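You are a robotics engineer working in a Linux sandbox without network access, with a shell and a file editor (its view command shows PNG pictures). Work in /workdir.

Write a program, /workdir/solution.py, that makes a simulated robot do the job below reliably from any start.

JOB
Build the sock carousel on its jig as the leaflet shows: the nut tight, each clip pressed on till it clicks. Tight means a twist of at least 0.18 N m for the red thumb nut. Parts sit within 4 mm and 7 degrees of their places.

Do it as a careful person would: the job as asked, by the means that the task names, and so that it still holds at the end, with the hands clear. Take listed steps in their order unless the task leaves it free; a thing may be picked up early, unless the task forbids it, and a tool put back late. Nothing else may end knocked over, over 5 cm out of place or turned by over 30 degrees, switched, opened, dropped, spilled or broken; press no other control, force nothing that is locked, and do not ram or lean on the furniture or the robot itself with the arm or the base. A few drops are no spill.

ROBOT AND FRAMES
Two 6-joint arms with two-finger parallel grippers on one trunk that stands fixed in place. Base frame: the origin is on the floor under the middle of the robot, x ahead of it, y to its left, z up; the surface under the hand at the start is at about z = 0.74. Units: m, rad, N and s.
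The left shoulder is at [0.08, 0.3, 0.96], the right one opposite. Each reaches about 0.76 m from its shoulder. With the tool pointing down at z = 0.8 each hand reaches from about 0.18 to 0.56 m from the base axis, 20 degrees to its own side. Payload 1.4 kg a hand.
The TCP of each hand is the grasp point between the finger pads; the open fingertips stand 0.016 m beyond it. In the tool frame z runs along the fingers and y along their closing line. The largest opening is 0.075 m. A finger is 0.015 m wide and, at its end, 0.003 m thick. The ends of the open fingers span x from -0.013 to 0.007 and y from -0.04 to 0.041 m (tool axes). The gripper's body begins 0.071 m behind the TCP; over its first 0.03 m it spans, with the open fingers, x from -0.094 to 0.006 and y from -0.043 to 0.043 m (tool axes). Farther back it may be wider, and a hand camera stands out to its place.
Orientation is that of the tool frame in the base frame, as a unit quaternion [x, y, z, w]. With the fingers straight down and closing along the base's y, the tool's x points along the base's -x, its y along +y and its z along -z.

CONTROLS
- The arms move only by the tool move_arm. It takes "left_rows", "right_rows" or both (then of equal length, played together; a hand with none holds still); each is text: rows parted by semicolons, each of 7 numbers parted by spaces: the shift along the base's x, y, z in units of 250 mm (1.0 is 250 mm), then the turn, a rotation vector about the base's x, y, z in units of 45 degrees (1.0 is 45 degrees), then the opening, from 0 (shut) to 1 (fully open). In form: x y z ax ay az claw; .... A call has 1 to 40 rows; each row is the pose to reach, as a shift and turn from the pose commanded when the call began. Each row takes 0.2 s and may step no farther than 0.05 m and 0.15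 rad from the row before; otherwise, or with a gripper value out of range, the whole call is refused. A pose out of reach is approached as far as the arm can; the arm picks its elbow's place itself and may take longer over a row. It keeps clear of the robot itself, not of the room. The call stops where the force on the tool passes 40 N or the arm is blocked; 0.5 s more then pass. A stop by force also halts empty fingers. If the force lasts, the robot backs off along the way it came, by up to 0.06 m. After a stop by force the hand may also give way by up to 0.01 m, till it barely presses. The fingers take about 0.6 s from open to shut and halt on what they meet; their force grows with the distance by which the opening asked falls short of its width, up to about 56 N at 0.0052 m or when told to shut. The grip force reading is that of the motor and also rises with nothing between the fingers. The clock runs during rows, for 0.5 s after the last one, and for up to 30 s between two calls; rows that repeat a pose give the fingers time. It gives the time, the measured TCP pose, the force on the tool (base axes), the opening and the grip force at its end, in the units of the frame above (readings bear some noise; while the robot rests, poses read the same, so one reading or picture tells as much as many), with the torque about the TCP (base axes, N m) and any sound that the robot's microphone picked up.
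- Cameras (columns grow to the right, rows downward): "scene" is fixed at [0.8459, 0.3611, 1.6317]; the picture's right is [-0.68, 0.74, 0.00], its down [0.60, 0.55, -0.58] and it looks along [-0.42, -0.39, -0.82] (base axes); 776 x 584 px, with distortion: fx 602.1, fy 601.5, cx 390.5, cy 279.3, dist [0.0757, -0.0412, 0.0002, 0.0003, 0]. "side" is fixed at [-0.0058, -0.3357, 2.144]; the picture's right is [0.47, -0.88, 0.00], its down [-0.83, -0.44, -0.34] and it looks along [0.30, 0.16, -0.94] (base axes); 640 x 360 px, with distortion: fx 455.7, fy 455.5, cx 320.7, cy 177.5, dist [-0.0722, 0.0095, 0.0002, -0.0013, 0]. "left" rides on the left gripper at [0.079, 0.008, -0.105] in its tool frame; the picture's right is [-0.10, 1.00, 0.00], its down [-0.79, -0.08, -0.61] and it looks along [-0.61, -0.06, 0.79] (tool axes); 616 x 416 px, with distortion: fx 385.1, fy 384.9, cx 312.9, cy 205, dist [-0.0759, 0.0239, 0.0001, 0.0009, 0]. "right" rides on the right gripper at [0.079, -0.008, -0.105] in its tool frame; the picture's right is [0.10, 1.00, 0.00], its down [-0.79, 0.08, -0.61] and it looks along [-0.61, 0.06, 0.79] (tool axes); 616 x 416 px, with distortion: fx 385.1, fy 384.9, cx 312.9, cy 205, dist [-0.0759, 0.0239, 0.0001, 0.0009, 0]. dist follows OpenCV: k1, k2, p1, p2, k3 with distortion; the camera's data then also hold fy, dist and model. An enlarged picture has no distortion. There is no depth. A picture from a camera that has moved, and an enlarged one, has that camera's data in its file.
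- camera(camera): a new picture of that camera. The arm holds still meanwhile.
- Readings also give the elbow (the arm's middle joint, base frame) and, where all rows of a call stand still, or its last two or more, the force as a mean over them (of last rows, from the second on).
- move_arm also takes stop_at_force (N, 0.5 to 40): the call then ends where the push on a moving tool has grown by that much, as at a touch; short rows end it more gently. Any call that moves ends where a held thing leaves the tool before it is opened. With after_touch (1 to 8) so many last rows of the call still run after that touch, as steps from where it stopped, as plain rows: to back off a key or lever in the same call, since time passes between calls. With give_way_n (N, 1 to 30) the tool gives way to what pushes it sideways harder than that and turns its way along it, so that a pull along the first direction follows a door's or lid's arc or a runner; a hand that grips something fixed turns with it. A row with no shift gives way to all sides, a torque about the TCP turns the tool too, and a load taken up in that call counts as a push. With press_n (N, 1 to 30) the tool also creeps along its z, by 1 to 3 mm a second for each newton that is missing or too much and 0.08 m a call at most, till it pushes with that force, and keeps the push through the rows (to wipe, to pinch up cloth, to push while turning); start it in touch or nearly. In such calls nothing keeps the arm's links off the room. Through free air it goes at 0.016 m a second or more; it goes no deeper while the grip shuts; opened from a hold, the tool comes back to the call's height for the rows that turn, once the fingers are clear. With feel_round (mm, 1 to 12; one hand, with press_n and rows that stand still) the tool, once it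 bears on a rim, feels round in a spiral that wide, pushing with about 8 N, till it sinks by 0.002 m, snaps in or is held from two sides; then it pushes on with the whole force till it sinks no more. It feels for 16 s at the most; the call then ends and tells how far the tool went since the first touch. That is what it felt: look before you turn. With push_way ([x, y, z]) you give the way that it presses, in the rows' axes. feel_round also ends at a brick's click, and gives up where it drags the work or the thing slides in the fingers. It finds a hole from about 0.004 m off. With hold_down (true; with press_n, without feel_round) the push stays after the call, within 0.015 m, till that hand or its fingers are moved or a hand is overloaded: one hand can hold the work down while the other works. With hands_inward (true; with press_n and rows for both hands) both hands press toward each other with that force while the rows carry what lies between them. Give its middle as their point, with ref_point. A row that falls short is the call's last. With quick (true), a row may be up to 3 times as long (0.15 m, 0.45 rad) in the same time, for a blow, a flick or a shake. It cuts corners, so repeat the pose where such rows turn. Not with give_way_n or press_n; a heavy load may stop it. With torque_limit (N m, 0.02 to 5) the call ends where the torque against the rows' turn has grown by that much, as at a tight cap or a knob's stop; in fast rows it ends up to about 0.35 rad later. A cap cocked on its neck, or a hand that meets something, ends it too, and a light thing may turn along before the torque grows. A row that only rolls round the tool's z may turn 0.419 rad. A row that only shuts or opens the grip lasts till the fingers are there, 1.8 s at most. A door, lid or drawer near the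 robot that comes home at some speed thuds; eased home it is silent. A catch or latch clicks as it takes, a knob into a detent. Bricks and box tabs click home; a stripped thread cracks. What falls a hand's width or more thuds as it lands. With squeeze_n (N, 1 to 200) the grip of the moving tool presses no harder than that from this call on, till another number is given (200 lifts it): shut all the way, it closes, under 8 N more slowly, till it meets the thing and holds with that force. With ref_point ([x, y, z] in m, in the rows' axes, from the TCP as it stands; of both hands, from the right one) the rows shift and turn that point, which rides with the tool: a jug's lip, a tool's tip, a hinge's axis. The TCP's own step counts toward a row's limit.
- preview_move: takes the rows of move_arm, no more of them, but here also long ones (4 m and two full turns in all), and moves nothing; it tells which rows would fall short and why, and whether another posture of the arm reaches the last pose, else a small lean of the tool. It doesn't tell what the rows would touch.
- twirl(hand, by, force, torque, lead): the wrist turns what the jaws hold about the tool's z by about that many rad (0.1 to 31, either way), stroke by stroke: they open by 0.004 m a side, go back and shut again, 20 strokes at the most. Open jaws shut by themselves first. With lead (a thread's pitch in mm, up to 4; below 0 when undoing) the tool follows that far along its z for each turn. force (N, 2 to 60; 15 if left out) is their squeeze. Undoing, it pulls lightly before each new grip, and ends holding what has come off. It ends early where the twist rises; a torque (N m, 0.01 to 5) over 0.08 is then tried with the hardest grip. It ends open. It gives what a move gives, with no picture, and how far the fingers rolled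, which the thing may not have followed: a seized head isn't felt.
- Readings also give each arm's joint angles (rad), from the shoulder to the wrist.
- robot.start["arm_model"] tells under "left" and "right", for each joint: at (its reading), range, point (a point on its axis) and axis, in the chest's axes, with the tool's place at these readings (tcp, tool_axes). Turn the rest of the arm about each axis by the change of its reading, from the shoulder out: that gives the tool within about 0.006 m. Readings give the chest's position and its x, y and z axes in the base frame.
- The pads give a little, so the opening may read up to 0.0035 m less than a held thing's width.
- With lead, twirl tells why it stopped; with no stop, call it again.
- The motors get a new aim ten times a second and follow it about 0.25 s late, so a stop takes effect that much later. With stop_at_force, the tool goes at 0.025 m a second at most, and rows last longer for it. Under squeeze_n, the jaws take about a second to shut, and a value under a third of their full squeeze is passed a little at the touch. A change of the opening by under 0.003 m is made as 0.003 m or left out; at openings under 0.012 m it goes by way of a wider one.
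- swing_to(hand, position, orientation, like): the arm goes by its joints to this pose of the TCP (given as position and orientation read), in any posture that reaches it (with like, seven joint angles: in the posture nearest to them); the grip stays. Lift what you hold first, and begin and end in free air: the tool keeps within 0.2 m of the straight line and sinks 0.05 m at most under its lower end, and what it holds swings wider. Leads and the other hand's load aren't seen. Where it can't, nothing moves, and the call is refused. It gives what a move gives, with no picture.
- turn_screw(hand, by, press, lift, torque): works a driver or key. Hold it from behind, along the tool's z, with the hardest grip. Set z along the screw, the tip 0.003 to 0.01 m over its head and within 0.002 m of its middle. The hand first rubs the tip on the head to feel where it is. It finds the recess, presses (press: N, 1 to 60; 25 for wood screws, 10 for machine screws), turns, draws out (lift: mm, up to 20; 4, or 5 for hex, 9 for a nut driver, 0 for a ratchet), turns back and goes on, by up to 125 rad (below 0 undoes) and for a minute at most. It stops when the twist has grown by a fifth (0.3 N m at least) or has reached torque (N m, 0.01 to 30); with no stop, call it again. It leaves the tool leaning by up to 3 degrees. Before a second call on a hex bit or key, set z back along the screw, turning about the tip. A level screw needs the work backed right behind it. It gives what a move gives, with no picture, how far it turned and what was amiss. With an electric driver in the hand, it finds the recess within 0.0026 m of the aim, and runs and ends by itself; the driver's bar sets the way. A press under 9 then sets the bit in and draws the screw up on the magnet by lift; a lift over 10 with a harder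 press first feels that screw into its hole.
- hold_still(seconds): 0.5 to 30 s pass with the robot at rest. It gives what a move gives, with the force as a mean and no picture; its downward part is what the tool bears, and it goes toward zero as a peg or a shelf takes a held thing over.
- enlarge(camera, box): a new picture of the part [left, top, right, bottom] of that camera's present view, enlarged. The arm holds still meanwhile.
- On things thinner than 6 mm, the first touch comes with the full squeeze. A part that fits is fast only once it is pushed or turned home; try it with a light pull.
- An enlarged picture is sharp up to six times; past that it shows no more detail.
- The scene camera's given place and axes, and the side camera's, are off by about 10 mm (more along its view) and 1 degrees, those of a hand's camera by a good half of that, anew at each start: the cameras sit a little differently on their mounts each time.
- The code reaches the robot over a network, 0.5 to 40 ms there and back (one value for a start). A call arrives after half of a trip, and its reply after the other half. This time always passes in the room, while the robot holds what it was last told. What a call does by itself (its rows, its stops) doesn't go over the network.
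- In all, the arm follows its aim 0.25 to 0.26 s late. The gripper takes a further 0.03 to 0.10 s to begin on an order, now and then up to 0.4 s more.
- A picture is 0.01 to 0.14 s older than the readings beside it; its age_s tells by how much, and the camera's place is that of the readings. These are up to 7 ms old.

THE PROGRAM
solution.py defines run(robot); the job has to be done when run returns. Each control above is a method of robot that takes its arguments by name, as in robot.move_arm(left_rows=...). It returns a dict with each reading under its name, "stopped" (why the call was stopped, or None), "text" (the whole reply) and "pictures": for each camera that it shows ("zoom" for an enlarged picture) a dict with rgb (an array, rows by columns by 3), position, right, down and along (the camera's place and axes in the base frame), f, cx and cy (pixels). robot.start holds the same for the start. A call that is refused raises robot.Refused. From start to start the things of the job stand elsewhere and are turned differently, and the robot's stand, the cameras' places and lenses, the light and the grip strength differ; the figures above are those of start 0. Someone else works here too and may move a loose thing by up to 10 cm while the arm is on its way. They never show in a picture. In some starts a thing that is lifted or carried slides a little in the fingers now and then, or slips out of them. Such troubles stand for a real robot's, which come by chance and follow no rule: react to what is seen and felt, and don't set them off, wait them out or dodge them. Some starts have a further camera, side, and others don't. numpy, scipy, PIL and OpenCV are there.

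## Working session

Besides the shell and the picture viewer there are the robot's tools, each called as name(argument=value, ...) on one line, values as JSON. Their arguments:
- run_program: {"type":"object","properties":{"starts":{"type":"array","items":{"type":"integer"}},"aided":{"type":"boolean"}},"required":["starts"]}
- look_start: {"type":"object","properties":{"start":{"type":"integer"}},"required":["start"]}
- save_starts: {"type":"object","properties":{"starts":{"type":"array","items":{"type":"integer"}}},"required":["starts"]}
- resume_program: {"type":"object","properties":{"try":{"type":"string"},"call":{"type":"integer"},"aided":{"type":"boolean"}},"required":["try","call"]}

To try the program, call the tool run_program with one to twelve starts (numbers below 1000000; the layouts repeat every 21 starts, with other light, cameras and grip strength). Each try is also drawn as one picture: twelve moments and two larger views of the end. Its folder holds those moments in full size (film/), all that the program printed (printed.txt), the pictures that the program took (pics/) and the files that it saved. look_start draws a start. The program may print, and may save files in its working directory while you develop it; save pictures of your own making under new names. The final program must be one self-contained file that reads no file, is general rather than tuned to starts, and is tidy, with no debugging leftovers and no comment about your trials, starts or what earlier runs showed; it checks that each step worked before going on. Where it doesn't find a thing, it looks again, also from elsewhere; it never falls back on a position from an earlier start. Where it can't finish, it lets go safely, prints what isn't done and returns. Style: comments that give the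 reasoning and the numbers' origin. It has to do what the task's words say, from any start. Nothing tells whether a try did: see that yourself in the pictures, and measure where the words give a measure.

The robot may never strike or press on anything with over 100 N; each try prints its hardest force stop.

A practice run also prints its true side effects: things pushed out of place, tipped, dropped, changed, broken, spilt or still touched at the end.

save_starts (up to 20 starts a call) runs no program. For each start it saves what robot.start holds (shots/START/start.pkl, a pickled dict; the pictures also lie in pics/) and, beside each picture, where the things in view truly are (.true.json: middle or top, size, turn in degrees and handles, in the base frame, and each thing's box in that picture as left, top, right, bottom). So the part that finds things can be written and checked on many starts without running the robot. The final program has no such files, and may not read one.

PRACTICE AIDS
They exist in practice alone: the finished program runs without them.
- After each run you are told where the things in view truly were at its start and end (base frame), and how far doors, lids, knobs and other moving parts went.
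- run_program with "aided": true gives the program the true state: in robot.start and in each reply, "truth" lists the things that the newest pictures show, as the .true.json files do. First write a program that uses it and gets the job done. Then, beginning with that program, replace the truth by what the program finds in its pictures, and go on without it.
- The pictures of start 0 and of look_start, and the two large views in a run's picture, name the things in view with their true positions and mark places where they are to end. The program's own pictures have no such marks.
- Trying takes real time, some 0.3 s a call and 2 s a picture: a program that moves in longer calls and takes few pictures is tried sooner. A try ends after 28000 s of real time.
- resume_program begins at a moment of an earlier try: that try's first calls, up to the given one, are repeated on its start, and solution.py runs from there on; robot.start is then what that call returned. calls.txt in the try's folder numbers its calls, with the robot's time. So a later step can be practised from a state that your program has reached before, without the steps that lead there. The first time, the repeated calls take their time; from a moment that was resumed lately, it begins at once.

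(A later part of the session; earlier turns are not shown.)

```bash
cd /workdir && cat src/90_build.py
```

```text
# ---------------------------------------------------------------- building the carousel

def cheapest(plans, good=1.0):
    """The first of the plans that is good enough, or else the cheapest; None if there is none."""
    best = None
    for plan in filter(None, plans):
        best = plan if best is None or plan.cost < best.cost else best
        if best.cost < good:
            break
    return best


class Builder(Handler):

    def vacant(self, kind, places):
        return [place for place in places if all(norm(part.place[:3, 3] - place[:3, 3]) > 8 * MM for part in self.fitted(kind))]

    def landmarks(self):
        return [(HUB, self.jig), (RIM, self.jig)] + [(part.kind.shape, part.place) for part in self.parts if part.fitted]

    def plan_aside(self, part, goals):
        """A plan to lay a part on the open table, from where it can be taken to one of the goals."""
        return cheapest((self.plan_via(part, self.table_stops(part), goals, rough) for rough in (False, True)), 2.0)

    def plan_for(self, part, goals):
        return self.plan(part, part.place, goals) or self.plan_aside(part, goals)

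    def make_room(self, kind):
        """A plan to move a loose neighbour away from a part that can't be got at."""
        pairs = [(min(solid.distance(other.middle) for solid in part.solids()), other)
                 for part in self.loose(kind) for other in self.parts if other is not part and not other.fitted]
        near = [other for distance, other in sorted(pairs, key=lambda pair: pair[0]) if distance < 50 * MM]
        return cheapest((self.plan_aside(other, self.table_stops(other)[::5]) for other in near), np.inf)

    def fetch(self, kind, choose):
        """Takes a part in hand by the plan that choose() makes, laying it down on the way where
        the plan says so. Returns the plan that ends at its goal."""
        for _ in range(8):
            self.find(kind)
            plan = choose() or self.make_room(kind)
            if plan is None:
                # What is known of them may be wrong.
                for part in self.loose(kind):
                    if part in self.parts:
                        self.visit(part)
                raise Trouble(f"no {kind.name} can be reached")
            self.trace("plan", None, plan.part.kind.name, plan.final, plan.cost, plan.hand.name, np.array([plan.grasp.lean, plan.grasp.swivel, plan.grasp.tilt]) / DEG, plan.grasp.tool[:3, 3] / MM, plan.opening, plan.part.middle / MM, plan.goal[:3, 3] / MM)
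            if self.take(plan):
                self.attempt = plan.hand, plan.goal @ plan.grasp.tool
                if plan.final:
                    return plan
                self.set_down(plan)
        raise Trouble(f"a {kind.name} couldn't be fetched")

    def finish(self, plan, lag):
        self.let_go(plan, lag)
        plan.part.fitted = True

    def look_down(self, points):
        """A picture from above that shows the points on the jig, with its place made good on the rim."""
        view = self.close_up(points, apply(self.jig, np.vstack([circle(r, 15, n=10) for r in (60, 130)])))
        view.pose = pose(-self.local_error(view, self.jig[:3, 3], [(RIM, self.jig)])[0]) @ view.pose
        return view

    def views_of(self, parts):
        """Each of the fitted parts with a picture that shows it; one picture may serve for several."""
        view = None
        for part in parts:
            points = apply(part.place, part.kind.shape.corners)
            if view is None or not self.in_sight(view, points).all():
                view = self.look_down(points)
            yield part, view

    # ------------------------------------------------------------ the arms and the disc

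    def slots(self):
        return [self.jig @ turn(Z, k * SLOT_TURN) @ shift(PIN_RADIUS * MM) for k in range(5)]

    def choose_arm(self):
        """The wrist can't turn every arm to every slot, so all are matched before one is taken."""
        slots = self.vacant(ARM, self.slots())
        plans = [[self.plan(arm, arm.place, [slot]) for slot in slots] for arm in self.loose(ARM)]
        costs = np.array([[plan.cost if plan else 9.0 for plan in row] for row in plans])
        # One that has come to lie on the jig is in the way of the rest.
        costs -= 10 * np.array([[self.on_jig(arm.middle)] for arm in self.loose(ARM)])
        i, j = min(zip(*linear_sum_assignment(costs)), key=lambda pair: costs[pair])
        return plans[i][j] or cheapest((self.plan_for(arm, slots) for arm in self.loose(ARM)), np.inf)

    def check_arms(self, arms):
        """Measures where arms sit. One that isn't on its pin, in its slot, counts as loose again."""
        for arm, view in self.views_of(arms):
            slot = min(self.slots(), key=lambda slot: norm(slot[:3, 3] - arm.place[:3, 3]))
            place, score = self.fit_part(view, ARM, slot, [3 * MM, 3 * MM, 0.1 * MM, 0.05 * DEG, 0.05 * DEG, 4 * DEG],
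                                         view.reaches(arm.middle, (2.5, 2, 1.5)), [arm], True)
            off, (_, colour) = gap(slot, place), self.colour_share(view, ARM, place)
            self.trace("arm", view, [(ARM.shape, place)], score, float(colour), untwist(inv(slot) @ place)[[0, 1, 5]] / [MM, MM, DEG])
            # The hub has about 2 mm of play in the jig, and the hole 0.7 mm on its pin.
            if norm(off[:3]) < 4.5 * MM and abs(off[5]) < 6 * DEG and colour > 0.5:
                arm.place = place
            elif not self.fitted(DISC):
                arm.place, arm.fitted, arm.sharp = place, False, 0.0
                self.observe(view)

    def fit_arm(self):
        plan = self.fetch(ARM, self.choose_arm)
        self.finish(plan, self.seat(plan, PIN_TOP * MM, PIN_TOP * MM, self.landmarks()))
        self.check_arms(self.fitted(ARM) if len(self.fitted(ARM)) == ARM.count else [plan.part])
        if not plan.part.fitted:
            raise Trouble("an arm doesn't sit right")

    def on_stud(self, height):
        return [self.jig @ turn(Z, a * DEG) @ shift(z=height * MM) for a in range(0, 360, 15)]

    def fit_disc(self):
        plan = self.fetch(DISC, lambda: self.plan_for(self.loose(DISC)[0], self.on_stud(HEAD_TOP)))
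        entry = (STUD_TOP - HEAD_TOP) * MM
        self.finish(plan, self.seat(plan, entry, entry, self.landmarks()))

    # ------------------------------------------------------------ the nut

    def roll_range(self, hand, nut, grasp):
        """How far the wrist can turn the nut from a pose, clockwise and back, with room to spare."""
        ends = []
        for way in (-1, 1):
            angles = way * np.arange(0, 240, 4) * DEG
            free = self.effort(hand, np.array([nut @ turn(Z, a) @ grasp for a in angles])) < 1.6
            ends.append(angles[max(np.argmin(np.r_[free, False]) - 1, 0)])
        return ends

    def roll(self, hand, nut, grasp, start, end, sink=0.0, **options):
        """Turns the hand about the nut's axis between two angles, going down by sink."""
        shares = np.linspace(0, 1, int(abs(end - start) / 0.13) + 2)
        return hand.trace_path([nut @ shift(z=-s * sink) @ turn(Z, start + s * (end - start)) @ grasp for s in shares], **options)

    def start_nut(self, plan, stroke):
        """Sets the nut on the stud and gives it a first stroke. Its thread catches at the first
        touch, after which a pull would lift the hub; so a picture tells whether it is on.
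        Returns its pose at the stroke's beginning."""
        hand, disc = plan.hand, [(DISC.shape, part.place) for part in self.fitted(DISC)]
        for _ in range(4):
            self.go(hand, shift(z=16 * MM) @ plan.goal @ inv(hand.grip))
            goal, _ = self.aim(plan, 0.0, disc, 7 * MM)
            if angle_between(hand.grip[:3, 2], -Z) > 7 * DEG:
                raise Trouble("the nut sits askew in the fingers")
            hand.settle(shift(z=7 * MM) @ goal @ inv(hand.grip), 0.8 * MM, 0.01, 3)
            hand.slide(lift(-14 * MM), 5 * MM, rest=1)
            goal[2, 3] = (hand.tool @ hand.grip)[2, 3]
            self.roll(hand, goal, inv(hand.grip), 0, -stroke, 1 * MM, torque_limit=0.2)
            view = hand.zoom(np.array([goal[:3, 3], apply(hand.tool, PAD)]), 25 * MM)
            self.fit_held(hand, view)
            # Its mouth is now about 1.5 mm under the stud's top, which settles the depth in the picture.
            stud = plan.goal[:3, 3] + self.local_error(view, plan.goal[:3, 3], disc)[0] - 1.5 * MM * Z
            mouth = view.on_level(view.project((hand.tool @ hand.grip)[:3, 3]), stud[2])
            self.trace("start", None, (mouth - stud) / MM, gap(plan.goal, goal)[:3] / MM, gap(goal, hand.tool @ hand.grip) / ([MM] * 3 + [DEG] * 3), hand.force)
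            if norm(mouth - stud) < 2.5 * MM and not hand.reply["stopped"]:
                return goal
            hand.slide(lift(20 * MM), 5 * MM)
        raise Trouble("the nut doesn't go on")

    def tighten(self, hand, nut, grasp, stroke):
        """Turns the nut down, stroke by stroke. Tells whether it is tight.

        The thread takes about six and a half turns, over 7 mm. The torque reading holds the
        wrist's friction, which the free strokes show; beyond that the nut gets 0.27 N m, half
        as much again as is asked."""
        turned, angle, idle = stroke, -stroke, [hand.torque[2]]
        while turned < 10 * 2 * np.pi:
            here = shift(z=-7 * MM * min(turned / (13 * np.pi), 1)) @ nut
            hand.open(42 * MM)
            self.roll(hand, here, grasp, angle, 0)
            hand.settle(here @ grasp, 1 * MM, 0.01, 2)
            hand.open(0)
            if not 22 * MM < hand.width < 30 * MM:
                return False
            # The hand bears down a little, so as not to lift the hub.
            stopped = self.roll(hand, here, grasp, 0, -stroke, 2.5 * MM, torque_limit=0.2)["stopped"]
            angle = gap(here @ turn(Z, -stroke / 2) @ grasp, hand.tool)[5] - stroke / 2
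            self.trace("stroke", None, round(turned / 2 / np.pi, 1), round(angle / DEG), gap(here @ turn(Z, angle) @ grasp, hand.tool) / ([MM] * 3 + [DEG] * 3), hand.force, hand.torque * 100, round(hand.width / MM, 1))
            idle += [] if stopped else [hand.torque[2]]
            firm = 0
            while stopped and angle > -stroke and hand.width > 22 * MM:
                # The twist grows by about 0.03 N m with each of these steps.
                hand.slide(np.r_[0, 0, -0.2 * MM, 0, 0, -3.5 * DEG], rest=2)
                angle -= 3.5 * DEG
                firm += hand.torque[2] - np.median(idle) > 0.27
                self.trace("twist", None, round(angle / DEG), hand.torque * 100, round(hand.width / MM, 1), hand.heard)
                if firm == 2:
                    return True
            turned -= angle
        return False

    def fit_nut(self):
        plan = self.fetch(NUT, lambda: self.plan_for(self.loose(NUT)[0], self.on_stud(STUD_TOP)))
        # The strokes hold the nut in the middle of the pads, and begin at one end of the wrist's range.
        hand, grasp = plan.hand, plan.grasp.tool @ shift(x=2.5 * MM)
        end, start = self.roll_range(hand, plan.goal, grasp)
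        plan.goal, stroke = plan.goal @ turn(Z, start), min(start - end, 200 * DEG)
        nut = self.start_nut(plan, stroke)
        hand.held, plan.part.place = None, plan.goal
        tight = self.tighten(hand, nut, grasp, stroke)
        plan.goal = shift(z=(HEAD_TOP + 12 - STUD_TOP) * MM) @ plan.goal
        self.finish(plan, 0.0)
        if not tight:
            self.parts.remove(plan.part)
            raise Trouble("the nut doesn't take hold")
        self.check_arms(self.fitted(ARM))

    # ------------------------------------------------------------ the clips

    def pegs(self, kind):
        """The places of the clips of one kind, on the arms as these sit."""
        along = INNER_PEG if kind is YELLOW else OUTER_PEG
        return [arm.place @ shift(along * MM, 0, ARM_TOP * MM) for arm in self.fitted(ARM)]

    def plan_clip(self, clip, goals):
        """A lying clip is first stood up on the jig's rim, so that it can be pressed on from above.
        One that lies too awkwardly for that is first moved on the table."""
        if clip.kind.stands(clip.place):
            return self.plan(clip, clip.place, goals) or self.plan_via(clip, self.rim_stops(clip), goals)
        plan = self.plan_via(clip, self.rim_stops(clip), goals)
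        return plan if plan and plan.cost < 2 else cheapest([plan, self.plan_aside(clip, self.rim_stops(clip))], 0)

    def choose_clip(self, kind):
        """Clips near the jig go first, since each one that is fitted leaves less room there."""
        goals = [peg @ turn(Z, a) for peg in self.vacant(kind, self.pegs(kind)) for a in (0, np.pi)]
        clips = sorted(self.loose(kind), key=lambda clip: (not kind.stands(clip.place), clip is not self.last_laid, norm(clip.middle - self.jig[:3, 3])))
        return cheapest((self.plan_clip(clip, goals) for clip in clips), 4.0)

    def press(self, hand):
        """Pushes the held clip down, eases off again, and tells whether it has clicked. That takes
        about 15 N; from about 30 N on the clip would slide in the fingers."""
        start, idle, total = hand.tool @ hand.grip, hand.force[2], np.zeros(6)
        while "snap" not in hand.heard and hand.force[2] - idle < 25 and total[2] > -70 * MM:
            # The soft arm leans and drifts under the push; that is made up for step by step.
            step = gap(hand.tool @ hand.grip, start) * [0.6, 0.6, 0, 0.6, 0.6, 0.6] + lift(-6 * MM)
            hand.slide(step, rest=1)
            total += step
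            self.trace("push", None, gap(start, hand.tool @ hand.grip) / ([MM] * 3 + [DEG] * 3), hand.force, round(hand.width / MM, 1), hand.heard)
        sunk = gap(start, hand.tool @ hand.grip)[2]
        if total.any():
            hand.slide(lift(sunk) - total, 0.015)
        return "snap" in hand.heard

    def fit_clip(self, kind):
        plan = self.fetch(kind, lambda: self.choose_clip(kind))
        hand, entry = plan.hand, (PEG_TOP - ARM_TOP) * MM
        hand.heard = ""
        # The peg shows under the socket from 18 mm up. The clip slides on freely by about 6.3 mm.
        lag = self.seat(plan, entry, 6.3 * MM, self.landmarks()[1:], 18 * MM, 0.55 * kind.high[0])
        if not self.press(hand):
            hand.slide(lift(lag + 25 * MM), 0.01)
            raise Trouble(f"a {kind.name} doesn't click")
        self.finish(plan, lag)
        self.check_clip(plan.part, hand.zoom(apply(plan.goal, kind.shape.corners), 10 * MM))

    def check_clip(self, clip, view):
        fits = [self.fit_part(view, clip.kind, clip.place @ turn(Z, a), [3 * MM] * 3 + [2 * DEG, 2 * DEG, 6 * DEG],
                              view.reaches(clip.middle, (2, 1.5, 1, 0.7)), [clip], True) for a in (0, np.pi / 2)]
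        self.trace("after", view, [(clip.kind.shape, fits[0][0])], np.array([f[1] for f in fits]) * 100, untwist(inv(clip.place) @ fits[0][0]) / ([MM] * 3 + [DEG] * 3), self.colour_share(view, clip.kind, fits[0][0]))

    # ------------------------------------------------------------ the whole job

    def undone(self):
        return [kind for kind in KINDS if len(self.fitted(kind)) < kind.count]

    def build(self):
        """Takes the leaflet's steps in their order, and gives up after ten failures in a row."""
        steps = {ARM: self.fit_arm, DISC: self.fit_disc, NUT: self.fit_nut,
                 YELLOW: lambda: self.fit_clip(YELLOW), BLUE: lambda: self.fit_clip(BLUE)}
        troubles = 0
        while self.undone():
            self.trace("step", None, self.undone()[0].name)
            try:
                self.attempt = None
                self.recover()
                if not self.surveyed:
                    self.survey()
                steps[self.undone()[0]]()
                troubles = 0
            except (Trouble, self.robot.Refused) as trouble:
                self.trace("TROUBLE", None, str(trouble))
                self.shunned += [self.attempt] if self.attempt else []
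                troubles += 1
                if troubles == 10:
                    raise

    def leave(self):
        """Lets go of whatever is held, and takes the hands clear."""
        for action in [self.recover] + [functools.partial(self.travel, hand, self.PARKED) for hand in self.hands.values()]:
            with contextlib.suppress(Trouble, self.robot.Refused):
                action()


def run(robot):
    builder = Builder(robot)
    try:
        builder.build()
    except (Trouble, Lacking, robot.Refused) as reason:
        print("Stopped:", reason)
    builder.leave()
    for kind in builder.undone():
        print(f"Not done: {kind.count - len(builder.fitted(kind))} x {kind.name}")
    if not builder.undone():
        print("The carousel is built.")
```

```bash
cd /workdir && cat src/85_handle.py
```

```text
# ---------------------------------------------------------------- taking and putting

def lift(height):
    return np.r_[0, 0, height, 0, 0, 0]


class Handler(Planner):

    def go(self, hand, tool, margin=12 * MM):
        q = self.calibration.joints(hand.name, tool)
        if np.isnan(q).any():
            raise Trouble("a pose is out of reach")
        self.travel(hand, q, margin)

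    def pin_down(self, hand, part):
        """Finds a part's place exactly, and which way round it lies, in an enlarged picture.
        Tells whether it is there."""
        kind = part.kind
        view = hand.zoom(apply(part.place, kind.shape.corners), 10 * MM)
        turns = [np.eye(4)]
        if kind is ARM:
            turns.append(turn(Z, np.pi))
        if kind in CLIPS:
            turns.append(turn(Z, np.pi / 2))
            if not kind.stands(part.place):
                turns += [turn(X if abs(part.place[2, 0]) > 0.7 else Y, np.pi) @ t for t in turns]
        guesses = [part.place @ pose(kind.middle) @ t @ pose(-kind.middle) for t in turns]
        if not kind.stands(part.place) and self.uneven(part.middle):
            guesses = [place for guess in guesses for place in self.propped(view, kind, guess)]
        elif not kind.stands(part.place) and kind in CLIPS:
            guesses = [on_table(*part.middle[:2], heading(guess[:3, 2])) @ kind.nearest_rest(guess) for guess in guesses]
        fits = [self.fit_part(view, kind, guess, self.resting_spread(kind, guess, 2), view.reaches(part.middle, (2, 1.5, 1, 0.7)), [part], True)
                for guess in guesses]
        part.place, score = max(fits, key=lambda fit: fit[1])
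        if len(guesses) > len(turns):
            part.place = self.grounded(view, kind, part.place)
        shown, colour = self.colour_share(view, kind, part.place)
        self.trace("pin", view, [(kind.shape, part.place)], np.reshape([f[1] * 100 for f in fits], (len(turns), -1)).max(axis=1).round(), shown, float(colour), part.middle / MM, (part.place[:3, :3] @ kind.length)[2] / DEG)
        return score > 0.3 or kind is not DISC and score > 0.12 and colour > 0.6

    def inspect(self, view, part):
        """Looks for a part in a hand's newest picture. Tells whether it is there; if not, it is struck off."""
        self.observe(view)
        if part in self.parts and self.pin_down(self.hands[view.camera], part):
            part.sharp = np.inf
        elif part in self.parts:
            self.parts.remove(part)
        return part in self.parts

    def visit(self, part):
        """Finds a part anew, from the best place to see it."""
        part.sharp = np.inf if part.kind.stands(part.place) else 0.0
        return self.inspect(self.close_up(apply(part.place, part.kind.body)), part)

    def take(self, plan):
        """Looks at the part from close by, and takes it as planned. Tells whether it lay as
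        expected; if not, the list of parts has been brought up to date."""
        hand, part, grasp = plan.hand, plan.part, plan.grasp
        self.last_seen = part.middle
        hover = backed(plan.place @ grasp.before, HOVER)
        # Where the rim or the shelf will hide the part from the taking hand, it is looked at beforehand.
        ahead = self.outlook(hand, self.calibration.joints(hand.name, hover), plan.opening)
        hidden = self.in_sight(ahead, apply(part.place, part.kind.body)).mean() < (0.25 if part.kind is ARM else 0.45)
        if hidden and not self.visit(part):
            return False
        hand.opening, self.attempt = plan.opening, (hand, plan.place @ grasp.before)
        self.go(hand, hover)
        if not hidden and not self.inspect(hand.look(), part):
            return False
        # The planned grasp serves as well on a part that is turned about its own axis of symmetry.
        turns = np.arange(0, 360, 3 if part.kind.round else 180 if part.kind in CLIPS else 360) * DEG
        part.place = min((part.place @ turn(Z, a) for a in turns), key=lambda place: norm(gap(plan.place, place)[3:]))
        tool = part.place @ grasp.before
        change, solids = gap(plan.place @ grasp.before, tool), self.obstacles([part])
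        floor = apply(part.place, part.kind.shape.corners)[:, 2].min()
        tool[2, 3] += max(floor + 1.5 * MM - lowest_tip(tool, plan.opening), 0)
        if (norm(change[:3]) > 15 * MM or norm(change[3:]) > 10 * DEG
                or self.room_for(hand, [backed(tool, d * HOVER) for d in (0, 0.3)], with_margin(hand.balls()), solids[1:]) < -1 * MM):
            return False
        hand.settle(backed(tool, 14 * MM), 3 * MM, tries=1)
        miss = hand.settle(tool, 1.5 * MM, 8 * MM, tries=2)
        if abs(grasp.tilt) > 10 * DEG:
            # The upper finger gets past the part only if the lower one stays on the floor as it closes.
            hand.slide(lift(-(plan.opening - grasp.width) / 2 * abs(tool[2, 1]) - 2.5 * MM))
        hand.open(0)
        self.trace("take", None, miss / MM, hand.width, hand.reply[hand.name + "_gripper_force"], hand.force)
        if not max(grasp.width - 5 * MM, 1 * MM) < hand.width < grasp.span + 2.5 * MM:
            hand.open(plan.opening)
            hand.slide(hand.step_to(backed(tool, HOVER)))
            part.sharp = 0.0
            raise Trouble("the fingers didn't close on the " + part.kind.name)
        # The closing fingers square the part between them; only its place along them is open.
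        off = inv(hand.tool) @ part.place @ grasp.before
        hand.held, hand.grip = part, shift(x=off[0, 3], z=off[2, 3]) @ turn(Y, rotvec(off)[1]) @ inv(grasp.tool)
        hand.slide(np.r_[plan.out, 0, 0, 0], 0.015)
        return True

    def fit_held(self, hand, view):
        """Finds how the part sits in the fingers: it may have slid along them or turned between them."""
        kind, own = hand.held.kind, inv(self.calibration.mount(hand.name))
        schedule = view.reaches(apply(hand.tool, PAD), (2, 1, 0.7))
        blockers = [(hand_shape(view.opening), own, 0.8 * MM), (HUB, inv(view.pose) @ self.jig, 1.5 * MM)]
        across = unit(np.cross(Y, apply(hand.grip, kind.middle) - inv(own)[:3, 3]))
        slides = np.array([np.r_[across * d, Y * a] for d in np.arange(-10, 10.1, 0.5) * MM for a in np.array([-3, 0, 3]) * DEG])
        ray = unit(apply(own @ hand.grip, kind.middle))

        def moved(grip, x):
            return pose(PAD) @ twist(x[:6]) @ pose(-PAD) @ grip

        def fit(grip):
            # Bevels make a part look some hundredths smaller or larger. A seventh unknown, along
            # the line of sight, takes that up, so that it isn't taken for a slide.
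            x, _, (score,) = fit_edges([(view, kind.shape, lambda x: pose(ray * x[6]) @ own @ moved(grip, x), blockers)],
                                       [1.5 * MM, 0.7 * MM, 1.5 * MM, 1.5 * DEG, 2 * DEG, 1.5 * DEG, 4 * MM], schedule, 4.0)
            grip = moved(grip, x)
            return score + (kind is ARM) * self.evidence(view, kind, view.pose @ own @ grip), grip

        score, grip = fit(hand.grip)
        first = score
        # A turn between the pads shows only in the perspective, so it takes a much better fit to believe in one.
        for angle in (0, 9, -9, 18, -18, 27, -27):
            if angle and score > 0.45:
                break
            turned = moved(hand.grip, np.r_[0, 0, 0, Y * angle * DEG])
            other = fit(moved(turned, search_edges(view, kind.shape, lambda x: own @ moved(turned, x), blockers, slides, MM)[0]))
            if other[0] - (0.16 if angle else 0.04) > score:
                score, grip = other[0] - 0.15 * bool(angle), other[1]
        self.trace("held", view, [(kind.shape, view.pose @ own @ grip)], round(first, 2), round(score, 2), gap(hand.grip, grip) / ([MM] * 3 + [DEG] * 3), round(hand.width / MM, 1), self.evidence(view, kind, view.pose @ own @ grip))
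        hand.grip = grip

    def local_error(self, view, point, landmarks):
        """The shift, across the line of sight to a point, by which the fixed things round it appear
        off their known places from this posture, and the covariance of that shift."""
        eye, across = inv(view.pose), aimed(point - view.pose[:3, 3], X + Y + Z)[:, :2]
        blockers = [self.blockers(view, [p for p in self.parts if p.place is place]) for _, place in landmarks]

        def targets(start):
            return [(view, shape, lambda x, place=place: eye @ pose(across @ (start + x)) @ place, blocked)
                    for (shape, place), blocked in zip(landmarks, blockers)]

        steps = np.arange(-4, 4.1, 0.5) * MM
        counts = np.array([len(Edges(view, shape, place(np.zeros(2)), blocked)) for _, shape, place, blocked in targets(0)])
        start, _ = search_edges(*targets(0)[int(np.argmax(counts > 0.3 * counts.max()))], grid_of(steps, steps), 0.5 * MM)
        x, covariance, scores = fit_edges(targets(start), [1.5 * MM] * 2, [max(r, 4) for r in view.reaches(point, (1.5, 1.2))], 4.0)
        seen = counts @ scores > 0.18 * counts.sum()
        self.trace("target", view, [(shape, pose(across @ (start + x)) @ place) for shape, place in landmarks], round(counts @ scores / max(counts.sum(), 1), 2), counts.sum(), across @ (start + x) / MM, np.sqrt(np.linalg.eigvalsh(covariance)) / MM)
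        if not seen:
            return np.zeros(3), across @ across.T * (1.5 * MM) ** 2
        return across @ (start + x), across @ covariance @ across.T

    def aim(self, plan, entry, landmarks, height):
        """Brings the held part's hole to a height over its pin, whose top is entry above the part's
        goal. Returns the goal as seen from there, and the covariance of what the picture leaves open."""
        hand = plan.hand
        hand.settle(shift(z=entry + height + 9 * MM) @ plan.goal @ inv(hand.grip), 3 * MM, 0.01, 1)
        hand.slide(hand.step_to(shift(z=entry + height) @ plan.goal @ inv(hand.grip)), 5 * MM)
        top = plan.goal[:3, 3] + entry * Z
        view = hand.zoom(np.array([top, apply(hand.tool, PAD)]), 25 * MM)
        self.fit_held(hand, view)
        error, covariance = self.local_error(view, top, landmarks)
        ray = unit(top - view.pose[:3, 3])
        return pose(error) @ plan.goal, covariance + (0.7 * MM) ** 2 * np.eye(3) + (2 * MM) ** 2 * np.outer(ray, ray)

    def tap_on(self, hand, goal, doubt, entry, travel, first=None, count=12):
        """Taps the part on the pin till it sinks. Each move ends about 1 mm off at random, and a part
        that is pressed on the pin's top sticks there; so it is lifted between taps, and each tap
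        goes where the hole is likeliest after the misses so far. travel is how far it sinks freely;
        first, if given, is a spot beside the hole at which to feel for the pin's height."""
        spots = grid_of(*[np.arange(-5, 5.1, 0.25) * MM] * 2)
        top, enough = shift(z=entry) @ goal, travel - min(4.5 * MM, 0.45 * travel)
        here, idle = gap(top, hand.tool @ hand.grip), hand.force[2]
        # bound is where the command so far would bring the part in free air.
        bound, upright, depth, levels, misses = here[:3].copy(), -here[3:], 5.5 * MM, [], []
        for _ in range(count):
            # The height at which it touches settles what the picture left open along its line of sight.
            gain = doubt[:2, 2] / (doubt[2, 2] + (0.6 * MM) ** 2) * bool(levels)
            level = np.percentile(levels, 75) if levels else 0.0
            off = spots - gain * level
            far = np.einsum("ij,jk,ik->i", off, np.linalg.inv(doubt[:2, :2] - np.outer(gain, doubt[:2, 2])), off)
            belief = (1 + far / 4) ** -3
            for miss in misses:
                belief *= 1 - 0.8 * np.exp(-((spots - miss) ** 2).sum(axis=1) / (2 * (0.6 * MM) ** 2))
            feeling = first is not None and not levels
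            spot = first if feeling else spots[cv2.GaussianBlur(belief.reshape(41, 41), (0, 0), 3).argmax()]
            over = np.r_[np.r_[spot, level + 5 * MM] - bound, upright]
            step = over + lift(-5 * MM - depth)
            hand.play([over * [0, 0, 1, 0, 0, 0] if levels else over / 2, over, step, step])
            bound, upright = bound + step[:3], 0 * upright
            landed, push = gap(top, hand.tool @ hand.grip), hand.force[2] - idle
            self.trace("tap", None, spot / MM, landed[:2] / MM, landed[2] / MM, push)
            height = landed[2]
            if height < level - 0.8 * MM and not feeling or push < 1.5:
                # Follow it down for as long as it goes.
                while height > level - travel + 1.5 * MM:
                    more = np.clip((height - level + travel) / 2 + 2 * MM, 4 * MM, 6 * MM)
                    hand.slide(lift(-more), rest=1)
                    bound[2] -= more
                    before, height = height, gap(top, hand.tool @ hand.grip)[2]
                    self.trace("more", None, gap(top, hand.tool @ hand.grip)[:2] / MM, height / MM, hand.force[2] - idle)
                    if before - height < 0.4 * more:
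                        break
                if height < level - enough and not feeling:
                    return height - bound[2]
            levels.append(height)
            misses.append(landed[:2])
            bound[:2] += 0.4 * (landed[:2] - bound[:2])
            # The arm gives about 1 mm for each newton, and a tap is to push with about 4 N.
            depth = np.clip(depth + 0.3 * (4 - push) * MM, 4 * MM, 8 * MM)
        hand.slide(lift(max(levels) + 15 * MM - bound[2]))
        return None

    def seat(self, plan, entry, travel, landmarks, height=7 * MM, feel=0.0):
        """Puts the held part's hole over its pin. Returns how far the command then lies below the hand."""
        hand = plan.hand
        self.go(hand, shift(z=entry + height + 9 * MM) @ plan.goal @ inv(hand.grip))
        for attempt in range(3):
            goal, doubt = self.aim(plan, entry, landmarks, height + 4 * MM * attempt)
            if angle_between((hand.tool @ hand.grip)[:3, 2], Z) > 5 * DEG:
                continue
            lag = self.tap_on(hand, goal, doubt, entry, travel, (rot(Z * 2.1 * attempt) @ X * feel)[:2] if feel else None)
            if lag is not None:
                return lag
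        raise Trouble("the " + plan.part.kind.name + " doesn't go on")

    def set_down(self, plan):
        """Puts the held part down on a level top, with a light touch."""
        hand = plan.hand
        for _ in range(2):
            self.go(hand, shift(z=20 * MM) @ plan.goal @ inv(hand.grip))
            self.fit_held(hand, hand.zoom(apply(hand.tool @ hand.grip, plan.part.kind.shape.corners), 8 * MM))
            if norm(gap(plan.goal, hand.tool @ hand.grip)[3:]) < 6 * DEG:
                break
        hand.settle(shift(z=5 * MM) @ plan.goal @ inv(hand.grip), 2 * MM, 0.01, 2)
        bound = height = gap(plan.goal, hand.tool @ hand.grip)[2]
        # It touches where the hand stays behind its command.
        while height - bound < 2.5 * MM and bound > -12 * MM:
            more = max(bound, 0) + 3.5 * MM
            hand.slide(lift(-more), 4 * MM, rest=1)
            bound, height = bound - more, gap(plan.goal, hand.tool @ hand.grip)[2]
        self.trace("set", None, gap(plan.goal, hand.tool @ hand.grip) / ([MM] * 3 + [DEG] * 3), bound / MM, hand.force)
        self.let_go(plan, height - bound)

    def let_go(self, plan, lag):
        """Opens the fingers and draws back. lag is how far the command lies below the hand."""
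        hand, part = plan.hand, plan.part
        if lag > 4 * MM:
            hand.slide(lift(lag - 3 * MM), 0.015)
        part.place, part.sharp, hand.held = plan.goal, np.inf, None
        self.last_laid, self.last_seen = part, part.middle
        hand.open(plan.release)
        hand.slide(hand.step_to(backed(hand.tool, HOVER)), 0.015)

    def lay_aside(self, hand):
        """Puts the held part down wherever the present grip allows."""
        part, solids = hand.held, self.obstacles()
        grasp = SimpleNamespace(kind=part.kind, tool=inv(hand.grip), lean=0.0)
        stops = np.vstack([self.table_stops(part, rest) for rest in part.kind.rests]
                          + ([self.rim_stops(part), self.table_stops(part, np.eye(4))] if part.kind in CLIPS else []))
        costs = self.put_effort(hand, stops, [grasp])[:, 0]
        for k in np.argsort(costs)[:np.isfinite(costs).sum()][:200]:
            tool = stops[k] @ grasp.tool
            release, _ = self.opening_for(hand, tool, hand.width, solids)
            if release and self.room_for(hand, [tool, shift(z=20 * MM) @ tool], with_margin(hand_balls(hand.name, hand.width)), solids) > 0:
                return self.set_down(SimpleNamespace(hand=hand, part=part, goal=stops[k], release=release))
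        raise Trouble("there is no place for the " + part.kind.name)

    def lower_here(self, hand):
        """The last way to be rid of a part: straight down till it touches something."""
        lowest = apply(hand.tool @ hand.grip, hand.held.kind.shape.corners)[:, 2].min()
        with contextlib.suppress(Trouble):
            hand.slide(lift(TABLE - 5 * MM - lowest), 0.02, stop_at_force=6)

    def track_down(self, hand):
        """Finds a part that has left the fingers: straight under them, or else near by."""
        part, hand.held = hand.held, None
        place = part.kind.levelled(hand.tool @ hand.grip)
        corners = apply(place, part.kind.shape.corners)
        part.place = shift(z=self.support(corners).max() - corners[:, 2].min()) @ place
        self.last_seen, known = part.middle, sum(other.kind is part.kind for other in self.parts)
        hand.open(max(hand.width, 20 * MM) + 10 * MM)
        with contextlib.suppress(Trouble):
            hand.slide(hand.step_to(backed(hand.tool, HOVER)))
        if not self.visit(part):
            self.search(part.kind, 0.25, known)

    def recover(self):
        """Empties the hands after a step has gone wrong."""
        for hand in self.hands.values():
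            for _ in range(2):
                if hand.held is not None and hand.width > 1 * MM:
                    with contextlib.suppress(Trouble):
                        self.lay_aside(hand)
            if hand.held is not None and hand.width > 1 * MM:
                self.lower_here(hand)
            if hand.held is not None:
                self.track_down(hand)
```

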